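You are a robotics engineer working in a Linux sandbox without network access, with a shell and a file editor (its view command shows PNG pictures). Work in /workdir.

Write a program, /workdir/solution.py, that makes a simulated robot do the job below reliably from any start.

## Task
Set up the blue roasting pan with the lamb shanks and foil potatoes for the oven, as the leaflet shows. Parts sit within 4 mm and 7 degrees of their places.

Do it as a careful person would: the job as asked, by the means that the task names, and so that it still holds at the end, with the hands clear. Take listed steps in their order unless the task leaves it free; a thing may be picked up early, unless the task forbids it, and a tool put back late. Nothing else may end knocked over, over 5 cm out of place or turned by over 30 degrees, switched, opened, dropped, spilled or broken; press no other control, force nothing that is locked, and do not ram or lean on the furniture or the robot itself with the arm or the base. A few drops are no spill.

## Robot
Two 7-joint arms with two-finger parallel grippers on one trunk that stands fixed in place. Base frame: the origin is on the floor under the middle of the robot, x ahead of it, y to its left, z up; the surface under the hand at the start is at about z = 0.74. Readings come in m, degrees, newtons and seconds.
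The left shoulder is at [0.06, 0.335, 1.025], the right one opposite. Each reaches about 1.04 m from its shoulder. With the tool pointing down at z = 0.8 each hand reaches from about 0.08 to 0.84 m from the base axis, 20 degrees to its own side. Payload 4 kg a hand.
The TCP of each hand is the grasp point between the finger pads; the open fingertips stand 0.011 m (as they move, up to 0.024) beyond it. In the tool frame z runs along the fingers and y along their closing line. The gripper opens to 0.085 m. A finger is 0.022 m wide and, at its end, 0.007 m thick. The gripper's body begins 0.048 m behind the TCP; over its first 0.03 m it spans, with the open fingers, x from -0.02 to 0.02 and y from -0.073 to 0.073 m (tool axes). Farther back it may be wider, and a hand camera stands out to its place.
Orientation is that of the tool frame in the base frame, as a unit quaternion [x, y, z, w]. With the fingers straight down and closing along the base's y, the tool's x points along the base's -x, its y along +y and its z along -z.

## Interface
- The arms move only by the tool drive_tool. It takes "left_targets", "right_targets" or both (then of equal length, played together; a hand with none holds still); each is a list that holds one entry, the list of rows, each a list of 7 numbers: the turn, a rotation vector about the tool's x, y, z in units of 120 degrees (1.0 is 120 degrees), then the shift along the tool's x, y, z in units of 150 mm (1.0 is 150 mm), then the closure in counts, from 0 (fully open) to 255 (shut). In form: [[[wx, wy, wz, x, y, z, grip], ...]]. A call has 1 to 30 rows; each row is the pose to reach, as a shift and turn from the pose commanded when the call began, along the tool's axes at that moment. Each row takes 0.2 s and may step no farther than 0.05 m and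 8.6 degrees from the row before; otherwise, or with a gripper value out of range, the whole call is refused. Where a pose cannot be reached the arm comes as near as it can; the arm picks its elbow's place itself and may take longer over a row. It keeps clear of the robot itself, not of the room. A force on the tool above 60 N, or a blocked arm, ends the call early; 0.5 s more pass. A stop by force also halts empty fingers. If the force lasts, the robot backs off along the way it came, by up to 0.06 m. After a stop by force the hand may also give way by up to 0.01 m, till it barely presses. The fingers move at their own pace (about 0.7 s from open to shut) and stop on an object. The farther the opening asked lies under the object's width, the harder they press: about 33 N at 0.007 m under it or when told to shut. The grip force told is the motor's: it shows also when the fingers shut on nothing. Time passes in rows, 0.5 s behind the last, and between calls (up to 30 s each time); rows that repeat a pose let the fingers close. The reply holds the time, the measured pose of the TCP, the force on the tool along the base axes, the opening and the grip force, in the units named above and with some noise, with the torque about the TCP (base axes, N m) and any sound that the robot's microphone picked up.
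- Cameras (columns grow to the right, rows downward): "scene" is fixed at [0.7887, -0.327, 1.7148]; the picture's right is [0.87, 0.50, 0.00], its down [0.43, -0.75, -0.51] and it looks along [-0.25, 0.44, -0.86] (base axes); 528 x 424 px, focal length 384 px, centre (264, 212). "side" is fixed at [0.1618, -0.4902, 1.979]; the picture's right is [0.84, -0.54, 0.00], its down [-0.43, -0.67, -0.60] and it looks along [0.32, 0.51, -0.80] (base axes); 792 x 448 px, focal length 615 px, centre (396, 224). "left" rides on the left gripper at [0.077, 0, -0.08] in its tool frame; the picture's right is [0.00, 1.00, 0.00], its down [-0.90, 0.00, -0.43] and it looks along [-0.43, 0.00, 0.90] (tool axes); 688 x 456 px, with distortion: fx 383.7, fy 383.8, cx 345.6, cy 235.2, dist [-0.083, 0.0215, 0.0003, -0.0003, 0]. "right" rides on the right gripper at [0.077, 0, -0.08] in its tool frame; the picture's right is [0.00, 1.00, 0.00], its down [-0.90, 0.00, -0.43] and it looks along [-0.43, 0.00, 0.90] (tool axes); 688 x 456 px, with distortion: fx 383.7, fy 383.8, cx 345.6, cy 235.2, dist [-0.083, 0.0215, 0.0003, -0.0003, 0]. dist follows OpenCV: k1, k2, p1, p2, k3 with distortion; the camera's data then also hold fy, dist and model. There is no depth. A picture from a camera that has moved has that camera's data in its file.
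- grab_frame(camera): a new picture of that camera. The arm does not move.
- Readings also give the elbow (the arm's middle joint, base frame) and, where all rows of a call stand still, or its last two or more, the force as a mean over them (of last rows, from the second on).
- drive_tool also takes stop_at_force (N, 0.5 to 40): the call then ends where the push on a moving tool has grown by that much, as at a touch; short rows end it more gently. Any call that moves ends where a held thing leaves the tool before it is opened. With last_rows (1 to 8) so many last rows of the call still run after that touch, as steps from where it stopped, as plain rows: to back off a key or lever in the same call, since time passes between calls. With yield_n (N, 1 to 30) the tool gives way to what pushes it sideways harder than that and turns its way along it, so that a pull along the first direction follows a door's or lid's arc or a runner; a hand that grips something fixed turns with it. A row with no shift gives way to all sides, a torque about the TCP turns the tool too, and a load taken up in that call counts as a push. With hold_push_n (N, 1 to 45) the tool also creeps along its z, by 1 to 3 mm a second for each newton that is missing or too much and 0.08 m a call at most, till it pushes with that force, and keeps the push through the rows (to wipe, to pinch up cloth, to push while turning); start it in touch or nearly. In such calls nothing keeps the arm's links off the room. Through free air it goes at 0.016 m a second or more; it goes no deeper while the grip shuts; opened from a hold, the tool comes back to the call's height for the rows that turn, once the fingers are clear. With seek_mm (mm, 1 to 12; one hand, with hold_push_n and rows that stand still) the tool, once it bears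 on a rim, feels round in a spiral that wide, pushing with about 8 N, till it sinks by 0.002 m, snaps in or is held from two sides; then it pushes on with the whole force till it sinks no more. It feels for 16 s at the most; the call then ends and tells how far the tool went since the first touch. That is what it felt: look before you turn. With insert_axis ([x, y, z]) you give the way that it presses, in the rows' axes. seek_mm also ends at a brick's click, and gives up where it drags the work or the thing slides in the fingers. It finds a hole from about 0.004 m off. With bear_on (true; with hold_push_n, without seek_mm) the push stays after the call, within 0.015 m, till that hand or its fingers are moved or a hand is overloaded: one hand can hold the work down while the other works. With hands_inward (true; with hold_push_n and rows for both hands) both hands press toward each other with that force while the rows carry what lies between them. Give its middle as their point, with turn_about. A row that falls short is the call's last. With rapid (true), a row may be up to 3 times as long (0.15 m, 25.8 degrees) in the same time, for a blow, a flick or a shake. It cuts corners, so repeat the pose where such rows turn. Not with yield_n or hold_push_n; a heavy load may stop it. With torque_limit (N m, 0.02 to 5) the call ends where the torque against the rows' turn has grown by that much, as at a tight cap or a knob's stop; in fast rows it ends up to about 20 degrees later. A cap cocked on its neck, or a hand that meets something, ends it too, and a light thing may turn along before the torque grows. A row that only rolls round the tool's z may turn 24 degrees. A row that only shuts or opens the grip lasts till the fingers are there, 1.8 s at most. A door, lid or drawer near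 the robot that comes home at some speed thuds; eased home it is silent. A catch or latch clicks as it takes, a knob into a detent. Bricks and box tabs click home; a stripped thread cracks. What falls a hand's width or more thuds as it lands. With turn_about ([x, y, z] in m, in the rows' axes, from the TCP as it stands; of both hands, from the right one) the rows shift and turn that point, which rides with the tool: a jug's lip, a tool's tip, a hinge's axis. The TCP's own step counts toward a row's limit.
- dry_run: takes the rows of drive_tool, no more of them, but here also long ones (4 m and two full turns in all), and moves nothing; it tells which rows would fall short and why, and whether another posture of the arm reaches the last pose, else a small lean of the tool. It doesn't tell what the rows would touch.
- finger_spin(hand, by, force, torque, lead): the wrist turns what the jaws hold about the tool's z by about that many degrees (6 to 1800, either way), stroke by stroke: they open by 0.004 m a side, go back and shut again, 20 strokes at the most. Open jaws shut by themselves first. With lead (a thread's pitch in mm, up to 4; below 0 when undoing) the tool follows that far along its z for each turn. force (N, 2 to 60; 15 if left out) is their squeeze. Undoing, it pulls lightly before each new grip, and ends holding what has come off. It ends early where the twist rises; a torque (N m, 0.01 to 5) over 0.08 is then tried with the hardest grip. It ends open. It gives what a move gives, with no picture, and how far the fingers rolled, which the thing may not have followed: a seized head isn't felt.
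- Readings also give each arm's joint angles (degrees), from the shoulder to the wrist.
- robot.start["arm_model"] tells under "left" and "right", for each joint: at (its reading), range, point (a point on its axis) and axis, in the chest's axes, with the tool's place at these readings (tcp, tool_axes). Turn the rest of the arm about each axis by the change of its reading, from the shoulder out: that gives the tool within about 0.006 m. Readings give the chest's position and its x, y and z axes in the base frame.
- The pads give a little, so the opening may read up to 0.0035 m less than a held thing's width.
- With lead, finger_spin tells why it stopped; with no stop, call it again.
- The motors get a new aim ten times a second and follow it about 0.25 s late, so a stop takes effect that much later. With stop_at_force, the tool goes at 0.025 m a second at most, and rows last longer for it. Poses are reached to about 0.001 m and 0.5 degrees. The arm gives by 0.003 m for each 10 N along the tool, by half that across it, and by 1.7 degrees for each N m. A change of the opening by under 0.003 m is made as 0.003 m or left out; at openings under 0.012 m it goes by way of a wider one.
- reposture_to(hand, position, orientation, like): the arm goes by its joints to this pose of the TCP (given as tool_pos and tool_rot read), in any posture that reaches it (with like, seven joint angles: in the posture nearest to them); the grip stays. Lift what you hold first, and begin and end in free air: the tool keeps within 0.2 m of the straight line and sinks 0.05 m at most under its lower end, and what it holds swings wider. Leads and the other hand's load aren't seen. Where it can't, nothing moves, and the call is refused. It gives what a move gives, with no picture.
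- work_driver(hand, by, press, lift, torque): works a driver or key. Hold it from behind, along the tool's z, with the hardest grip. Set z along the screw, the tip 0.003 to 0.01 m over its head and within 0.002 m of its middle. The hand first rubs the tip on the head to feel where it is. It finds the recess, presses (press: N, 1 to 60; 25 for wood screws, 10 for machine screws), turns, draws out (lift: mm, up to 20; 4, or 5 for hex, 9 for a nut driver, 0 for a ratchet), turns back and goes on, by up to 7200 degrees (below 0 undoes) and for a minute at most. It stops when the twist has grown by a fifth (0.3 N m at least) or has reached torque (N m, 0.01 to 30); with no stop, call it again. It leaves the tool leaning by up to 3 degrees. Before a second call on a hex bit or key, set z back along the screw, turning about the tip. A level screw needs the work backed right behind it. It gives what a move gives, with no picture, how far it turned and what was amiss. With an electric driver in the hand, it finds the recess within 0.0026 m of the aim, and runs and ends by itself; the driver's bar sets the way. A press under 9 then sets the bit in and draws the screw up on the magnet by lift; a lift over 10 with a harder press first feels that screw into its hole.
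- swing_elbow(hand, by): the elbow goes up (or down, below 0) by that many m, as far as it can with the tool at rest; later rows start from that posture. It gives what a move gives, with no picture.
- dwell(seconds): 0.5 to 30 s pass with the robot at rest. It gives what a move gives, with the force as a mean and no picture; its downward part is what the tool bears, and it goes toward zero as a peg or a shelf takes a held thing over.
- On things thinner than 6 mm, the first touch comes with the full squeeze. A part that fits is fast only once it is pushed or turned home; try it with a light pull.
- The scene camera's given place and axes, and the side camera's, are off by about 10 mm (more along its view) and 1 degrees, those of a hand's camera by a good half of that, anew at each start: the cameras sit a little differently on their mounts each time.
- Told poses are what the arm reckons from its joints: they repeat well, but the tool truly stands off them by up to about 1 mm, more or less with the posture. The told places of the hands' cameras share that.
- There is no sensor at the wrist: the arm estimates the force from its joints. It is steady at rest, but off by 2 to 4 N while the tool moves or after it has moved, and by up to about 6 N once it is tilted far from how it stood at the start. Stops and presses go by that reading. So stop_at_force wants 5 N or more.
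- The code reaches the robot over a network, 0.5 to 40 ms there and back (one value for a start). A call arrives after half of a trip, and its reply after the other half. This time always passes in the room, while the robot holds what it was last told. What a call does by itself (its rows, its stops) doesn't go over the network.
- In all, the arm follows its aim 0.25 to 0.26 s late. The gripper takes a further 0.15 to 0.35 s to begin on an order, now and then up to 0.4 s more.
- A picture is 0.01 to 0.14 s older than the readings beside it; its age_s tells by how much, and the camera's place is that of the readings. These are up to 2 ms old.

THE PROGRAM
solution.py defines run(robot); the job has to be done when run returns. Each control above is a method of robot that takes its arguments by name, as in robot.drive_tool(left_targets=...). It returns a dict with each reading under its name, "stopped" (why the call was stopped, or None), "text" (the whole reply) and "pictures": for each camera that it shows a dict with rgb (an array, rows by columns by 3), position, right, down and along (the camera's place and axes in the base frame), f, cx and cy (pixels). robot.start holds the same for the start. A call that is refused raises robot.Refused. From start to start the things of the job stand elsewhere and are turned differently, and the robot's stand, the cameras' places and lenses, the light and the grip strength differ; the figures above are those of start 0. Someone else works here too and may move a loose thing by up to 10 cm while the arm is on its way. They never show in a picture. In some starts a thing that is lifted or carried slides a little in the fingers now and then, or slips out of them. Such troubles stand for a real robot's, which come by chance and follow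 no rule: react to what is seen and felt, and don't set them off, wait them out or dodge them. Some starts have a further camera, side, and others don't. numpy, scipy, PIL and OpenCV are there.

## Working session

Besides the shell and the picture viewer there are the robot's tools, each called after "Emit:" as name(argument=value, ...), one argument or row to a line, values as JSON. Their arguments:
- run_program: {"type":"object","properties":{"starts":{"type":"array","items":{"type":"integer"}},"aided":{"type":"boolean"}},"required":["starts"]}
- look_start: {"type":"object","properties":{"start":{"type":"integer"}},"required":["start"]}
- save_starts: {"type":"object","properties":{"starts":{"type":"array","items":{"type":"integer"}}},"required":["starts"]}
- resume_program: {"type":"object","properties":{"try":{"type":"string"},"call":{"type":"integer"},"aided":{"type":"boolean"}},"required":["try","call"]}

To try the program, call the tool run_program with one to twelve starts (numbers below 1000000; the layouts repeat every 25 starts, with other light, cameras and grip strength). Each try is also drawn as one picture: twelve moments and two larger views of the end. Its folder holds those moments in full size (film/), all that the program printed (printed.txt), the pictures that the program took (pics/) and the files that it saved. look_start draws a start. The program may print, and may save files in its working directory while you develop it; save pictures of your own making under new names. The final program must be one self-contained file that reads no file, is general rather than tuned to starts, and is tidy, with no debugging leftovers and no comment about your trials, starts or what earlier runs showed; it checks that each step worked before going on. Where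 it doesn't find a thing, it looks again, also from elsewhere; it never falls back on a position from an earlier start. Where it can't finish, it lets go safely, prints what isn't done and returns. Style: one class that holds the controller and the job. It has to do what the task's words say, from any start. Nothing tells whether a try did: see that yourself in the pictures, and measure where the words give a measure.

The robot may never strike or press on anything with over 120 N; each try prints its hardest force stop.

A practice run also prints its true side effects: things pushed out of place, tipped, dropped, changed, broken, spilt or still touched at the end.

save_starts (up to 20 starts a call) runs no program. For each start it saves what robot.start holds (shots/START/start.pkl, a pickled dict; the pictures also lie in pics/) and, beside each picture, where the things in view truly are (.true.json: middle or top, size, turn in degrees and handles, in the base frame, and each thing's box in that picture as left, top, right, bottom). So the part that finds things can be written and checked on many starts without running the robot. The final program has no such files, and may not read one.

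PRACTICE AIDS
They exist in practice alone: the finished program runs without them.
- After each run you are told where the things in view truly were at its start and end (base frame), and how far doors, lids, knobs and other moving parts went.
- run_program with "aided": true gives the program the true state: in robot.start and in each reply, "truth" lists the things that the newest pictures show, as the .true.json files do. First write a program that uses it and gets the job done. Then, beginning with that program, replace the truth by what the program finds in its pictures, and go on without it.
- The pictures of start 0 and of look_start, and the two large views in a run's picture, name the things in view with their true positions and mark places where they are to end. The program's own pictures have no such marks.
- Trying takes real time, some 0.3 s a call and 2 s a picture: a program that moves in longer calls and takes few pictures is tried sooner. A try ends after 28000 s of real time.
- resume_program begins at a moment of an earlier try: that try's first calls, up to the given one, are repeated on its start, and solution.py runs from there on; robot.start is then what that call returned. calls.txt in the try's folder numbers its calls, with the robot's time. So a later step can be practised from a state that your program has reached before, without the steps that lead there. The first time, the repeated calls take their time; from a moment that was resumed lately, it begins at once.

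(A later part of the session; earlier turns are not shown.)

```bash
cd /workdir; cat src/p3_vision.py src/p4_maps.py
```

```text
# ---------------------------------------------------------------- pictures

def develop(shot, tool, opening):
    """A picture of the hand camera, with what is needed to measure in it."""
    told = np.eye(4)
    told[:3, :3] = Rotation.from_matrix(np.array([shot["right"], shot["down"], shot["along"]]).T).as_matrix()
    told[:3, 3] = apply(tool, LENS)
    return Record(rgb=cv2.GaussianBlur(np.asarray(shot["rgb"], np.float32), (0, 0), 0.9), told=told, pose=told,
                  focal=np.array([shot["f"], shot.get("fy", shot["f"])]), centre=np.array([shot["cx"], shot["cy"]]),
                  dist=np.array(shot.get("dist", np.zeros(5)), float), fingers=placed(tool, finger_solids(opening)))


def pixels(picture, points):
    """Where points given in the camera's frame lie in the picture."""
    flat = np.clip(points[:, :2] / np.maximum(points[:, 2:], 1e-3), -1.5, 1.5)
    k1, k2, p1, p2, k3 = picture.dist
    x, y = flat.T
    r = x * x + y * y
    gain = 1 + r * (k1 + r * (k2 + r * k3))
    bent = np.c_[x * gain + 2 * p1 * x * y + p2 * (r + 2 * x * x), y * gain + p1 * (r + 2 * y * y) + 2 * p2 * x * y]
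    return bent * picture.focal + picture.centre


def within(picture, spots, border=4):
    height, width = picture.rgb.shape[:2]
    return ((spots >= border) & (spots <= [width - 1 - border, height - 1 - border])).all(axis=-1)


def covered(picture, points, blockers=(), swell=3 * MM):
    """Which of the points lie behind the blockers or, with a margin of the swell, behind the fingers."""
    eye = picture.pose[:3, 3]
    return hidden(points, eye, picture.fingers, swell) | hidden(points, eye, blockers)


def shows(picture, point, border=25):
    spot = pixels(picture, apply(inverse(picture.pose), point[None]))
    return within(picture, spot, border)[0] and not covered(picture, point[None])[0]


def sample(image, spots):
    spots = spots.astype(np.float32)
    return cv2.remap(image, spots[..., 0], spots[..., 1], cv2.INTER_LINEAR, borderMode=cv2.BORDER_REPLICATE)


def outline(piece, to_camera, spacing):
    """Evenly spaced points on a solid's outline as the camera sees it, and the way the outline runs there."""
    seen = apply(to_camera, piece.corners)
    flat = seen[:, :2] / np.maximum(seen[:, 2:], 1e-3)
    ring = cv2.convexHull(flat.astype(np.float32), returnPoints=False).ravel()
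    ring = np.append(ring, ring[0])
    lengths = norm(np.diff(flat[ring], axis=0), axis=1) * seen[ring[1:], 2].clip(0.02)
    ends = np.r_[0, np.cumsum(lengths)]
    count = max(4, int(ends[-1] / spacing))
    marks = (np.arange(count) + 0.5) * ends[-1] / count
    sides = np.searchsorted(ends, marks) - 1
    runs = np.diff(piece.corners[ring], axis=0)[sides]
    points = piece.corners[ring[sides]] + runs * ((marks - ends[sides]) / lengths[sides])[:, None]
    return points, runs / norm(runs, axis=1, keepdims=True)


def edges_across(picture, spots, normals, reach, cue, count=6):
    """The strongest edges along each outward normal: their offsets in pixels and their weights from 0 to 1.

    A cue tells how the colour inside differs from that outside; without one any change counts.
    """
    offsets = np.arange(-reach - 2, reach + 3.0)
    line = spots[:, None] + offsets[:, None] * normals[:, None]
    aside = (normals[:, ::-1] * [1, -1])[:, None]
    strip = sum(sample(picture.rgb, line + aside * step) for step in (-2, 0, 2)) / 3
    change, level = strip[:, 2:] - strip[:, :-2], (strip[:, 2:] + strip[:, :-2]) / 2
    brightness = norm(level, axis=2) + 1e-6
    shading = (change * level).sum(axis=2) / brightness
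    size = np.sqrt(shading ** 2 + 9 * np.maximum((change ** 2).sum(axis=2) - shading ** 2, 0))
    if cue is not None:
        size = np.maximum(-change @ cue, 0)
    before, here, after = size[:, :-2], size[:, 1:-1], size[:, 2:]
    contrast = (here / (brightness[:, 1:-1] + 40)) ** 2
    weights = np.where((here > before) & (here >= after), contrast / (contrast + 0.08 ** 2), 0)
    spot = offsets[2:-2] + (0.5 * (before - after) / np.minimum(before - 2 * here + after, -1e-6)).clip(-1, 1)
    best = np.argsort(-weights, axis=1)[:, :count]
    return np.take_along_axis(spot, best, 1), np.take_along_axis(weights, best, 1)


def fit_outline(pictures, pieces, solids, to_camera, spread, reaches, blockers=(), swell=3 * MM, cue=None, rim=False):
    """Finds the unknowns that lay the outlines of the pieces on the edges in the pictures.

    to_camera(unknowns, picture) leads from the thing's frame to the camera's, spread is how far each
    unknown may be off, and reaches are the search widths of the passes in pixels. With rim, edges that lie
    in front of the thing's own solids are left out. The result holds the unknowns, how well the edges
    agree (0 to 1) and the share of the outline that was in view.
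    """
    spread = np.asarray(spread, float)
    free = np.flatnonzero(spread)
    random = np.random.default_rng(0)
    scaled = np.zeros(len(free))
    result = Record(unknowns=0 * spread, match=0.0, share=0.0)

    def unknowns(values):
        full = np.zeros(len(spread))
        full[free] = values * spread[free]
        return full

    for reach in reaches:
        slopes, offsets, weights, total = [], [], [], 0
        for picture in pictures:
            view = to_camera(unknowns(scaled), picture)
            points, runs = map(np.vstack, zip(*(outline(piece, view, 4 * MM) for piece in pieces)))
            lens = inverse(view)[:3, 3]
            showing = ~hidden(points + 0.3 * rim * (points - lens), lens, solids)
            total += showing.sum()
            spots = pixels(picture, apply(view, points))
            showing &= within(picture, spots) & ~covered(picture, apply(picture.pose @ view, points), blockers, swell)
            if not showing.any():
                continue
            points, runs, spots = points[showing], runs[showing], spots[showing]
            along = pixels(picture, apply(view, points + runs * MM)) - spots
            normals = along[:, ::-1] * [1, -1] / (norm(along, axis=1, keepdims=True) + 1e-9)
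            moves = [pixels(picture, apply(to_camera(unknowns(scaled + step), picture), points)) - spots
                     for step in 0.01 * np.eye(len(free))]
            slopes.append(100 * np.einsum("knd,nd->nk", moves, normals))
            found = edges_across(picture, spots, normals, reach, cue)
            offsets.append(found[0])
            weights.append(found[1])
        if sum(map(len, slopes)) < 12:
            return Record(unknowns=0 * spread, match=0.0, share=0.0)
        slopes, offsets, weights = np.vstack(slopes), np.vstack(offsets), np.vstack(weights)
        leverage = np.sqrt(np.einsum("nk,kl,nl->n", slopes, inverse(slopes.T @ slopes + np.eye(len(free))), slopes))
        votes = leverage / leverage.sum()

        def agreement(steps, width):
            misses = offsets.astype(np.float32) - (steps @ slopes.T).astype(np.float32)[..., None]
            return weights.astype(np.float32) * np.exp(-0.5 * np.minimum((misses / width) ** 2, 30))

        def merit(steps, width):
            return agreement(steps, width).max(axis=-1) @ votes - 0.004 * ((scaled + steps) ** 2).sum(axis=-1)

        def settle(step, widths):
            for width in widths:
                pull = agreement(step, width)
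                hold = pull.max(axis=1) / 4
                aim = (pull * offsets).sum(axis=1) / (pull.sum(axis=1) + 1e-9)
                step = np.linalg.solve(slopes.T * hold @ slopes + np.eye(len(free)), slopes.T @ (hold * aim) - scaled)
            return step

        stiffness = np.eye(len(free)) + slopes.T @ slopes / len(slopes) / (0.3 * reach) ** 2 * len(free)
        scatter = np.linalg.cholesky(inverse(stiffness))
        step = np.zeros(len(free))
        for size in (1.2, 0.5, 0.2):
            steps = step + size * np.r_[np.zeros((1, len(free))), random.normal(size=(400, len(free)))] @ scatter.T
            step = steps[np.argmax(merit(steps, max(1.2, 0.1 * size * reach)))]
        step = max(settle(step, np.geomspace(2, 1, 6)), settle(0 * step, np.geomspace(reach / 2, 1, 14)),
                   key=lambda step: merit(step, 1.5))
        scaled = scaled + step
        result = Record(unknowns=unknowns(scaled), match=agreement(step, 1.5).max(axis=1) @ votes,
                        share=len(slopes) / max(total, 1))
    return result


# ---------------------------------------------------------------- colour maps

def tones(rgb):
    """Lightness, warmth and greenness, as logarithms so that light and colour cast only shift them."""
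    red, green, blue = np.moveaxis(np.log(rgb + 10), -1, 0)
    return np.stack([(red + green + blue) / 3, red - blue, green - (red + blue) / 2], axis=-1)


def ramp(values, none, full):
    return np.clip((values - none) / (full - none), 0, 1)


def likeness(colour, tone):
    """How much tones, taken relative to the wooden top, are of the named colour (0 to 1)."""
    light, warm, green = np.moveaxis(tone, -1, 0)
    if colour == "blue":
        return ramp(warm, -0.58, -0.72)
    if colour == "grey":
        return ramp(warm, -0.28, -0.39) * ramp(warm, -0.72, -0.6) * ramp(light, -1.0, -0.7)
    if colour == "meat":
        pink = ramp(green, -0.06, -0.11) * ramp(green, -0.27, -0.21)
        return pink * ramp(warm, -0.36, -0.24) * ramp(light, -0.15, -0.35)
    if colour == "bright":
        return ramp(light, -1.0, 0.7)
    if colour == "red":
        return ramp(green, -0.2, -0.26) * ramp(warm, -0.3, -0.1)
    return ramp(warm, -0.22, -0.14) * ramp(np.abs(green), 0.08, 0.05)


def tones_at(picture, points, blockers=()):
    """The tones at points of the room, NaN where the picture does not show them."""
    spots = pixels(picture, apply(inverse(picture.pose), points))
    shown = np.flatnonzero(within(picture, spots))
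    shown = shown[~covered(picture, points[shown], blockers)]
    result = np.full((len(points), 3), np.nan, np.float32)
    columns, rows = spots[shown].round().astype(int).T
    result[shown] = tones(picture.rgb[rows, columns])
    return result


def known_mean(values, axis=None, least=0.0):
    """The mean of the values that are not NaN; NaN where no more than the share `least` of them is known."""
    known = np.isfinite(values)
    mean = np.where(known, values, 0).sum(axis=axis) / np.maximum(known.sum(axis=axis), 1)
    return np.where(known.mean(axis=axis) > least, mean, np.nan)


def colour_map(pictures, wood, colour, area, height, blockers=()):
    """A plan of a level area (x from, x to, y from, y to): how much each cell is of a colour."""
    xs, ys = np.arange(area[0], area[1], CELL), np.arange(area[2], area[3], CELL)
    points = np.stack(np.broadcast_arrays(xs[:, None], ys, height), axis=-1).reshape(-1, 3)
    views = [likeness(colour, tones_at(picture, points, blockers) - wood) for picture in pictures]
    cells = (known_mean(np.array(views), axis=0) + np.fmax.reduce(views)) / 2
    return Record(xs=xs, ys=ys, height=height, cells=cells.reshape(len(xs), len(ys)))


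def best_matches(plan, stencil, count):
    """The poses at which the plan is most nearly filled inside a stencil and empty round it, with their scores."""
    border = 120
    cells = np.pad(plan.cells, border, constant_values=np.nan)
    width = 2 * int(norm(stencil.zones[0][1], axis=1).min() / CELL) + 1
    near = cv2.dilate((plan.cells > 0.5).astype(np.uint8), np.ones((width, width), np.uint8))
    places = 2 * np.argwhere(near[::2, ::2])
    if not len(places):
        return []
    index = (places + border) @ [cells.shape[1], 1]
    yaws = np.arange(0, 180 if stencil.twofold else 360, 5)
    scores = np.zeros((len(yaws), len(places)))
    for row, yaw in zip(scores, yaws):
        for weight, points in stencil.zones:
            offsets = (points @ frame(yaw=yaw)[:2, :2].T / CELL).round().astype(int) @ [cells.shape[1], 1]
            row += weight * np.nan_to_num(known_mean(cells.ravel()[index[:, None] + offsets], 1, 0.4), nan=0.4)
    best, scores, found = scores.argmax(axis=0), scores.max(axis=0), []
    while len(found) < count and scores.max() > 0.25:
        k = scores.argmax()
        found.append((frame([plan.xs[places[k, 0]], plan.ys[places[k, 1]], plan.height], yaws[best[k]]), scores[k]))
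        scores[norm(places - places[k], axis=1) * CELL < 0.035] = 0
    return found


def pan_in(plan):
    """The rough pose of the pan in a plan of what is blue, or None if the largest patch has not its size."""
    blue = cv2.morphologyEx((plan.cells > 0.5).astype(np.uint8), cv2.MORPH_CLOSE, np.ones((5, 5), np.uint8))
    patches = cv2.findContours(blue, cv2.RETR_EXTERNAL, cv2.CHAIN_APPROX_NONE)[0]
    if not patches:
        return None
    corners = cv2.boxPoints(cv2.minAreaRect(max(patches, key=len)))[:, ::-1] * CELL + [plan.xs[0], plan.ys[0]]
    short, long = sorted(np.diff(corners[:3], axis=0), key=norm)
    if abs(norm(short) - 0.21) > 0.03 or abs(norm(long) - 0.34) > 0.04:
        return None
    return frame([*corners.mean(axis=0), TABLE + PAN_FLOOR], wrap(heading(short), 180))


def colour_share(picture, wood, kind, pose, blockers):
    """How much of the upper face of a thing at this pose has the colour that it should have."""
    posture = posture_of(kind, pose)
    face = at_height(posture.stencil.zones[0][1], posture.level - posture.height)
    points = apply(pose @ frame(roll=-resting_roll(kind, pose)), face)
    if posture is kind and kind.side:
        blockers = blockers + placed(pose, kind.solids)
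    return known_mean(likeness(kind.colour, tones_at(picture, points, blockers) - wood))


def end_of_top(pictures, wood, start, angle, width, length):
    """How far from a point the top ends, along a strip that runs at this angle."""
    steps = np.arange(0, length, CELL)
    across = np.linspace(-width / 2, width / 2, 41)[:, None] * towards(angle + 90)
    points = (start + steps[:, None, None] * towards(angle) + across).reshape(-1, 3)
    views = [tones_at(picture, points) - wood for picture in pictures]
    top = np.fmax.reduce([likeness(colour, view) for view in views for colour in ("wood", "red")])
    shares = np.nan_to_num(top).reshape(len(steps), -1).mean(axis=1)
    falls = [shares[k - 10:k].mean() - 2 * shares[k:k + 15].mean() for k in range(10, len(steps) - 1)]
    return steps[9 + np.argmax(falls)]


def fit_foil(picture, wood, pose):
    """The pose of a potato outside the pan, or None.

    Foil mirrors the top at its rim, so the outline hardly shows; the bright grey core within it does.
    """
    cells = spread_over(range(-50, 51), range(-34, 35))
    for halves in ((50, 34), (47, 31), (44, 28), (44, 28)):
        window = cells[norm(cells / halves, axis=1) < MM]
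        light, warm, _ = np.nan_to_num(tones_at(picture, apply(pose, at_height(window, 8 * MM))) - wood).T
        core = ramp(warm, -0.15, -0.3) * (light > -0.8) + 1e-6
        middle = core @ window / core.sum()
        (xx, xy), (_, yy) = (window - middle).T * core @ (window - middle) / core.sum()
        pose = nudged(pose, [*middle, 0, heading([xx - yy, 2 * xy]) / 2, 0, 0])
    shaped = 1700 < core.sum() < 3000 and 2.1 < xx / yy < 4.5 and norm(middle) < MM
    return pose if shaped and core @ light / core.sum() > -0.2 else None
```

```bash
cd /workdir; sed -n 1,420p src/p5_job.py
```

```text
# ---------------------------------------------------------------- the job

class Stuck(Exception):
    """The job cannot go on."""


class RoastingJob:
    """Drives the left arm and its camera, keeps track of the parts, and works through the leaflet."""

    def __init__(self, robot):
        self.robot = robot
        self.reply = robot.start
        self.opening = OPEN
        self.leeway = BRUSH
        self.mount = np.eye(4)
        self.overview = []
        self.wood = self.pan = self.top = self.bare = self.held = self.last_seen = None
        self.room = self.fixtures = [box((-1000, 2000), (-2000, 2000), (0, TABLE / MM))]
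        self.seats = [Record(kind=kind, place=place, yaw=yaw, pose=None, part=None, tries=0)
                      for kind, place, yaw in SEATS]
        self.parts = [Record(kind=kind, pose=None, picture=None, failed=[])
                      for kind in KINDS for seat in self.seats if seat.kind == kind]

    def run(self):
        try:
            self.get_ready()
            self.calibrate()
            self.survey()
            self.fill_seats()
            for _ in range(3):
                self.review()
                if not self.open_seats():
                    break
                self.fill_seats()
        except (Stuck, self.robot.Refused) as reason:
            print(f"Cannot go on: {reason}")
        finally:
            self.withdraw()
        for seat in self.open_seats():
            print(f"Not done: the {seat.kind} is not in its place at {seat.place[:2]} mm from the pan's middle.")
        if not self.open_seats():
            print("The pan is set up as the leaflet shows.")

    # ------------------------------------------------------------ moving

    def tool(self):
        pose = frame(self.reply["left_tool_pos"])
        pose[:3, :3] = Rotation.from_quat(self.reply["left_tool_rot"]).as_matrix()
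        return pose

    def stance(self):
        """The tool's stance, with the yaw counted as the wrist is wound."""
        return stance_of(self.tool(), bearing(self.tool()[:3, 3]) - self.reply["left_joint angles"][6])

    def drive(self, poses, **options):
        back, rows = inverse(self.tool()), []
        self.last_seen = None
        for pose in poses:
            turn = Rotation.from_matrix((back @ pose)[:3, :3]).as_rotvec(degrees=True)
            rows.append(np.r_[turn / 120, (back @ pose)[:3, 3] / 0.15, 255 * (1 - self.opening / OPEN)].tolist())
        self.reply = self.robot.drive_tool(left_targets=[rows], **options)
        return not self.reply["stopped"]

    def follow(self, stances, step, **options):
        """Goes through the stances; False if something stopped the arm on its way."""
        path = path_through([self.stance()] + stances, step)
        for first in range(0, len(path), 20):
            rows = path_through([self.stance()] + path[first:first + 20], step)
            if not self.drive([pose_of(stance) for stance in rows], **options):
                return False
        return True

    def move(self, goal, step=0.02, **options):
        return self.follow([eased(stance_of(goal, self.stance()[3]))], step, **options)

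    def slide_through(self, poses, **options):
        self.follow([stance_of(pose, self.stance()[3]) for pose in poses], 4 * MM, **options)

    def set_fingers(self, opening):
        self.opening = opening
        self.drive([self.tool()])

    def travel(self, goal, load=None):
        """Goes up, across and down to the goal, by way of open space if the direct way is tight."""
        start, end = self.stance(), eased(stance_of(goal, bearing(goal[:3, 3])))
        height = TABLE + 0.13 if load is None else max(start[2], end[2])
        up, over = (eased(np.r_[stance[:2], max(stance[2], height), stance[3:]]) for stance in (start, end))
        way = [up, over, end]
        if self.top:
            limits = [self.pan[0, 3], self.top.left - 0.17]
            detour = [np.r_[np.minimum(stance[:2], limits), stance[2:]] for stance in (up, over)]
            points = hand_points(OPEN) if load is None else np.vstack([hand_points(OPEN), load])
            gaps = [gap(apply(pose_of(stance), points), self.room) for stance in path_through([up, over], 0.03)]
            if min(gaps) < 0.02 and norm(up - over) > 0.05:
                way = [up, *detour, over, end]
        return self.follow(way, 0.04 if load is None else 0.025)

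    def get_ready(self):
        """Parks the right arm, and brings the left one into a posture that serves the whole top."""
        self.robot.reposture_to(hand="right", position=[0.35, -0.42, 1.08], orientation=[1, 0, 0, 0],
                                like=[-15, 0, 0, 100, 0, 80, 15])
        pose = pose_of([0.5, SHOULDER[1], 1.08, 0, 18, 0])
        self.reply = self.robot.reposture_to(hand="left", position=pose[:3, 3].tolist(), like=[0, 15, 0, 95, 0, 55, 0],
                                             orientation=Rotation.from_matrix(pose[:3, :3]).as_quat().tolist())

    def withdraw(self):
        try:
            if self.held:
                self.put_back(*self.held)
            self.travel(pose_of([0.45, SHOULDER[1], 1.05, 0, 10, 0]))
        except self.robot.Refused as reason:
            print(f"The arm stays where it is: {reason}")

    # ------------------------------------------------------------ looking

    def snap(self):
        shot = self.robot.grab_frame(camera="left")["pictures"]["left"]
        picture = develop(shot, self.tool(), min(self.reply["left_opening"], OPEN))
        picture.pose = picture.told @ self.mount
        return picture

    def look_at(self, target, distance=0.24, slant=(0, 0)):
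        """A picture from straight above the target, or at a slant, as nearly as reach and room allow."""
        options = itertools.product((0, 30, -30, 60, -60, 90, -90), range(-30, 41, 10), range(-30, 31, 10))
        for turn, *more in sorted(options, key=lambda option: norm(option[1:]) + 0.12 * abs(option[0])):
            yaw = bearing(target) + turn
            pose = aimed_at(target, distance, yaw, 25 * towards(yaw)[:2] + slant + more)
            if reachable(pose) and gap(apply(pose, hand_points(OPEN)), self.room) > 0.025:
                self.opening = OPEN
                self.travel(pose)
                break
        return self.snap()

    def look_round(self, offsets, distance):
        return [self.look_at(self.pan[:3, 3] + [x, y, 0], distance) for x, y in offsets]

    def calibrate(self):
        """Finds the pan, and on it both its exact place and how the camera sits on the hand."""
        pictures = []
        for x, y in FIRST_LOOKS:
            self.travel(pose_of([x, y, 1.1, 0, 28, 0]))
            pictures.append(self.snap())
            top = at_height(spread_over(range(400, 600, 10), range(0, 600, 10)), TABLE)
            self.wood = np.nanmedian(np.vstack([tones_at(picture, top) for picture in pictures]), axis=0)
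            rough = pan_in(colour_map(pictures, self.wood, "blue", (0.35, 1.0, -0.2, 0.8), TABLE + 0.045))
            if rough is not None and self.measure_pan(rough, pictures):
                return
        raise Stuck("the pan is not to be seen")

    def measure_pan(self, rough, pictures):
        for yaw, lean, distance in ((0, 25, 0.3), (-80, 12, 0.28), (80, 12, 0.28), (0, 0, 0.22)):
            self.travel(aimed_at(rough[:3, 3], distance, yaw, (lean, 0)))
            pictures.append(self.snap())
        fit = fit_outline(pictures[-5:], [PAN_LINING], PAN_WALLS,
                          lambda u, picture: inverse(nudged(picture.told, u[6:])) @ nudged(rough, u[:6]),
                          [0.01, 0.01, 0.001, 2, 0, 0, 0.006, 0.006, 0.009, 0.7, 0.7, 0.7], (30, 20, 10, 5),
                          swell=8 * MM, cue=BLUE_RIM)
        if fit.match < 0.5:
            return False
        self.mount = nudged(np.eye(4), fit.unknowns[6:])
        for picture in pictures:
            picture.pose = picture.told @ self.mount
        pan = moved_to(nudged(rough, fit.unknowns[:6]), [*nudged(rough, fit.unknowns[:6])[:2, 3], rough[2, 3]])

        def shows_frame(pose):
            return known_mean(np.array([likeness("blue", tones_at(picture, apply(pose, PAN_FRAME)) - self.wood)
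                                        for picture in pictures]))

        self.set_pan(max(pan, pan @ frame(yaw=180), key=shows_frame))
        self.overview = pictures[-5:]
        return True

    def set_pan(self, pose):
        self.pan = pose
        self.room = self.fixtures + placed(pose, PAN_WALLS + PAN_HANDLES)
        for seat in self.seats:
            seat.pose = pose @ frame(np.array(seat.place) * MM, seat.yaw)

    def measure_rim(self, guess):
        """The pan's pose near a guess, from a look at its rim, or None if it is not there."""
        fit = fit_outline([self.look_at(guess[:3, 3], 0.3)], [PAN_RIM], [PAN_RIM],
                          lambda u, picture: inverse(picture.pose) @ nudged(guess, u),
                          [0.01, 0.01, 0.002, 3, 0, 0], (40, 20, 10, 5), swell=8 * MM, cue=-BLUE_RIM)
        return nudged(guess, fit.unknowns * [1, 1, 0, 1, 0, 0]) if fit.match > 0.45 else None

    def track_pan(self):
        """Checks where the pan stands. If it has slid, its seats and all that lies in it have gone along."""
        pan = self.measure_rim(self.pan)
        if pan is None:
            pictures = self.look_round(PAN_QUARTERS, 0.4)
            rough = pan_in(colour_map(pictures, self.wood, "blue", self.top.area, TABLE + 0.045))
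            if rough is not None:
                pan = self.measure_rim(min(rough, rough @ frame(yaw=180), key=lambda pose: norm(pose - self.pan)))
        if pan is None:
            raise Stuck("the pan is not to be seen")
        if norm(apply(pan, PAN_RIM.corners) - apply(self.pan, PAN_RIM.corners), axis=1).max() > SLID:
            for part in self.others():
                if self.in_pan(part.pose):
                    part.pose = pan @ inverse(self.pan) @ part.pose
            self.set_pan(pan)

    def measure_room(self):
        """Finds where the top ends: at its front edge, at the wall on the left, and at the leaflet behind the pan."""
        x, y = self.pan[:2, 3]
        front = x - 0.12 - end_of_top(self.overview, self.wood, np.array([x - 0.12, y, TABLE]), 180, 0.5, 0.6)
        left = y + 0.16 + end_of_top(self.overview, self.wood, np.array([x - 0.15, y + 0.16, TABLE]), 90, 0.5, 0.6)
        back = x + 0.11 + end_of_top(self.overview, self.wood, np.array([x + 0.11, y + 0.03, TABLE]), 0, 0.16, 0.2)
        self.top = Record(front=front, left=left, right=y - 0.56, area=(front + 0.006, x + 0.345, y - 0.62, left))
        wall = box((0, 1500), ((left + WALL_GAP) / MM, 2000), (700, 2000))
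        leaflet, far_corner = (solid([(back / MM + dx, side / MM, TABLE / MM + dz) for side in sides
                                      for dx, dz in ((-4, 0), (136, 270), (220, 0))])
                               for sides in ((y - 0.215, left), (y - 1.0, y - 0.51)))
        self.fixtures[1:] = [wall, leaflet, far_corner]
        self.set_pan(self.pan)

    def survey(self):
        """Looks over the top for the parts."""
        self.measure_room()
        self.overview += self.look_round(SURVEY, 0.4)
        self.measure_room()
        for part in self.parts:
            part.pose = self.recognise(part, self.overview, self.top.area, LIKELY)
        for part in self.parts:
            if part.pose is None:
                self.locate(part)
        seen, self.bare = (colour_map(self.overview, self.wood, "wood", self.top.area, TABLE, blockers)
                           for blockers in ((), solids_of(self.others())))
        self.bare.cells[np.isfinite(seen.cells) & np.isnan(self.bare.cells)] = 1

    # ------------------------------------------------------------ finding and measuring

    def in_pan(self, pose, margin=0.0):
        return (np.abs(apply(inverse(self.pan), pose[:3, 3])[:2]) < np.array([0.107, 0.15]) + margin).all()

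    def others(self, *parts):
        return [other for other in self.parts if other.pose is not None and not any(other is part for part in parts)]

    def obstacles(self, *parts):
        return self.room + solids_of(self.others(*parts))

    def lying(self, kind, pose, picture):
        """The pose, flat and at the height of what it lies on: the pan's floor, the rack, the board or the top."""
        if self.in_pan(pose):
            floor = PAN_FLOOR + (RACK_FLOOR if kind == "potato" and apply(inverse(self.pan), pose[:3, 3])[1] < 0 else 0)
        else:
            ring = at_height(oval(42, 42, 24) + pose[:2, 3], TABLE + BOARD)
            tone = tones_at(picture, ring) - self.wood
            floor = BOARD if np.nansum(likeness("red", tone)) > np.nansum(likeness("wood", tone)) else 0
        return resting(KINDS[kind], pose, TABLE + floor)

    def measure(self, part, guess, pictures, tumbled=False, level=False):
        """The part's pose near a guess, and how well the pictures agree with it (0 to 1).

        With level, it keeps the height and tilt of the guess.
        """
        kind, foil = KINDS[part.kind], part.kind == "potato"
        if foil and not self.in_pan(guess):
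            pose = None if tumbled else fit_foil(pictures[0], self.wood, guess)
            return (guess, 0.0) if pose is None else (pose, 0.9)
        units = [MM, MM, 0, 1, 0, 0] if level else [MM, MM, MM, 1, 1, 1]
        spread = np.array(kind.tumbled if tumbled else kind.spread) * units
        posture, blockers = posture_of(kind, guess), self.obstacles(part)[1:]
        fit = fit_outline(pictures, posture.edges, kind.solids,
                          lambda u, picture: inverse(picture.pose) @ nudged_level(guess, u), spread,
                          (36, 22, 12, 6) if tumbled else (14, 6), blockers,
                          cue=DARK_RIM if foil else None, rim=posture is kind.side)
        pose = nudged_level(guess, fit.unknowns)
        colour = np.nan_to_num(colour_share(pictures[0], self.wood, kind, pose, blockers), nan=0.4)
        return pose, fit.match * min(1.0, fit.share / 0.35) * ramp(colour, 0.1, 0.5)

    def seeds(self, part, pictures, area, guess):
        """Rough poses at which the part may be: where its colour and shape show, at the guess, in a seat nearby."""
        kind, blockers = KINDS[part.kind], self.obstacles(part)[1:]
        plan = colour_map(pictures, self.wood, kind.colour, area, TABLE + kind.level, blockers)
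        seeds = best_matches(plan, kind.stencil, 8 if kind.side else 5)
        if kind.side:
            postures = [frame()] + [frame(yaw=yaw, roll=kind.side.roll) for yaw in (0, 180)]
            seeds += [(pose @ posture, score)
                      for pose, score in best_matches(plan, kind.side.stencil, 3) for posture in postures]
        seeds.sort(key=lambda seed: -seed[1])
        if guess is not None:
            seeds += [(guess, 0)] + [(seat.pose, 0) for seat in self.open_seats(part) if apart(seat.pose, guess) < 0.1]
            if part.kind == "potato" and self.in_pan(guess, 0.05):
                plan = colour_map(pictures, self.wood, "bright", self.area_round(self.pan, 0.15), plan.height, blockers)
                seeds += [(pose, 0) for pose, _ in best_matches(plan, RIM_STENCIL, 8) if self.in_pan(pose)]
        return seeds

    def recognise(self, part, pictures, area, certainty, guess=None, refuted=()):
        """The pose in the area at which the pictures show the part best, or None if none has that certainty.

        A part that does not lie flat anywhere is tried as having tumbled on to something.
        """
        kind, blockers, finds = KINDS[part.kind], self.obstacles(part)[1:], []

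        def attempt(seed, showing, score=0.0, tumbled=False):
            pose, match = self.measure(part, seed, showing, tumbled)
            if part.kind == "potato" and not self.in_pan(pose):
                match = max(match * (1 + 0.1 * score), 0.44 * score)
            possible = pose[1, 3] > self.top.right and gap(pose[None, :3, 3], blockers) > 8 * MM
            if possible and sum(apart(pose, place) < 0.02 for place in refuted) < 2:
                merit = match - 0.07 * tumbled - (0 if guess is None else min(apart(pose, guess), 0.1))
                finds.append(Record(pose=pose, match=match, merit=merit, seed=seed, showing=showing))
                finds.sort(key=lambda find: -find.merit)

        for seed, score in self.seeds(part, pictures, area, guess):
            showing = sorted((picture for picture in pictures if shows(picture, seed[:3, 3])),
                             key=lambda picture: apart(picture.pose, seed))[:2]
            if showing:
                attempt(self.lying(part.kind, seed, showing[0]), showing, score)
                if seed is guess:
                    attempt(seed, showing, tumbled=askew(kind, seed) > 4)
        if finds and finds[0].match < kind.match + 0.12:
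            for find, rise in itertools.product(finds[:4], (0.012, 0.04)):
                sight = find.showing[0].pose[:3, 3] - find.seed[:3, 3]
                attempt(shifted(find.seed, sight * rise / sight[2]), find.showing, tumbled=True)
        return finds[0].pose if finds and finds[0].match > certainty * kind.match else None

    def searches(self, pose):
        """Ever wider sets of pictures in which to search for a part that was last known at this pose."""
        if pose is not None:
            if self.in_pan(pose, 0.05):
                for offset in PAN_QUARTERS:
                    yield self.look_round([offset], 0.26)
            yield [self.look_at(pose[:3, 3], 0.38)]
        for offsets in (SURVEY, WIDER_SURVEY):
            pictures = self.look_round(offsets, 0.4)
            yield pictures
            yield pictures

    def locate(self, part):
        """Measures a part from straight above; where it is not there, searches for it."""
        last, guess, refuted = part.pose, part.pose, []
        searches = self.searches(last)
        part.pose = None
        while len(refuted) < 14:
            if guess is None:
                pictures = next(searches, None)
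                if pictures is None:
                    break
                guess = self.recognise(part, pictures, self.top.area, LIKELY, last, refuted)
                continue
            picture = self.look_at(guess[:3, 3], 0.24 + 0.02 * (len(refuted) % 2))
            self.refresh(picture, self.others(part))
            found = self.recognise(part, [picture], self.area_round(guess), 1.0, guess)
            if found is not None and apart(found, guess) < 0.03:
                part.pose, part.picture = self.refine(part, found, picture), picture
                self.last_seen = part
                self.book(part)
                return
            refuted.append(guess)
            if found is None:
                found = self.recognise(part, [picture], self.area_round(guess), LIKELY, guess, refuted + [guess])
            guess = found
        raise Stuck(f"a {part.kind} is not to be found")

    def refine(self, part, pose, picture):
        """The pose of a part that a picture shows from above, brought into line with what it lies on."""
        kind, pictures = KINDS[part.kind], [picture]
        pose = self.sunk(part, pose, picture)
        if tilt(pose) > 4 or abs(pose - self.lying(part.kind, pose, picture))[2, 3] > 6 * MM:
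            across = towards(heading(pose[:3, 0]) + 90)[:2]
            pictures += [self.look_at(pose[:3, 3], 0.24, slant * across) for slant in (-28, 28)]
            pose = self.sunk(part, self.measure_tumbled(part, pose, pictures), picture)
        flat = self.lying(part.kind, pose, picture)
        if askew(kind, pose) > 5 or abs(pose - flat)[2, 3] > 4.5 * MM:
            return pose
        return self.measure(part, flat, pictures, level=not (kind.fitted and self.in_pan(pose)))[0]

    def sunk(self, part, pose, picture):
        """The pose of a potato let down on to what is under it, as its outline tells its height poorly."""
        if part.kind == "potato":
            flat, points, below = self.lying(part.kind, pose, picture), surface([POTATO], 5 * MM), self.obstacles(part)
            while pose[2, 3] > flat[2, 3] and gap(apply(raised(pose, -MM), points), below[1:]) > -3 * MM:
                pose = raised(pose, -MM)
            if pose[2, 3] < flat[2, 3] + 2 * MM:
                return flat
        return pose

    def measure_tumbled(self, part, pose, pictures):
        """The pose of a part that does not stand level, from pictures taken from above and from either side."""
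        guesses = [pose]
        if KINDS[part.kind].side:
            upright = pose @ frame(roll=-math.degrees(math.atan2(pose[2, 1], pose[2, 2])))
            guesses += [upright @ frame(roll=roll) for roll in (-100, -65, -30, 0, 30, 65, 100)]
        guesses = [self.measure(part, guess, pictures, True)[0] for guess in guesses]
        return max((self.measure(part, guess, pictures, True) for guess in guesses), key=lambda found: found[1])[0]

    def area_round(self, pose, half=0.22):
        (x, y), area = pose[:2, 3], self.top.area
        return max(x - half, area[0]), min(x + half, area[1]), y - half, min(y + half, area[3])

    def refresh(self, picture, parts):
        """Measures afresh those parts that the picture shows from above; one that has shifted loses its seat."""
        for part in parts:
            if apart(picture.pose, part.pose) < 0.09 and shows(picture, part.pose[:3, 3], 70):
                kind, seat = KINDS[part.kind], self.seat_of(part)
                pose, match = self.measure(part, part.pose, [picture], level=True)
                if match > LIKELY * kind.match:
                    part.pose = pose
                if seat and (match < LIKELY * kind.match or not self.sits(part, seat, FAIR + 0.2 * MM)):
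                    seat.part = None

    # ------------------------------------------------------------ keeping track of the seats

    def open_seats(self, part=None):
        return [seat for seat in self.seats
                if (seat.part is None or seat.part is part) and (part is None or seat.kind == part.kind)]

    def seat_of(self, part):
        return next((seat for seat in self.seats if seat.part is part), None)

    def sits(self, part, seat, limit):
        """Whether a part is within this distance of its seat, and within a matching angle."""
        offset = inverse(seat.pose) @ part.pose
        turn = wrap(heading(offset[:3, 0]), 180 if KINDS[part.kind].stencil.twofold else 360)
        off = max(norm(offset[:2, 3]), abs(turn) * 0.55 * MM, tilt(offset) * 0.45 * MM)
        return off < limit and abs(offset[2, 3]) < 5 * MM
```

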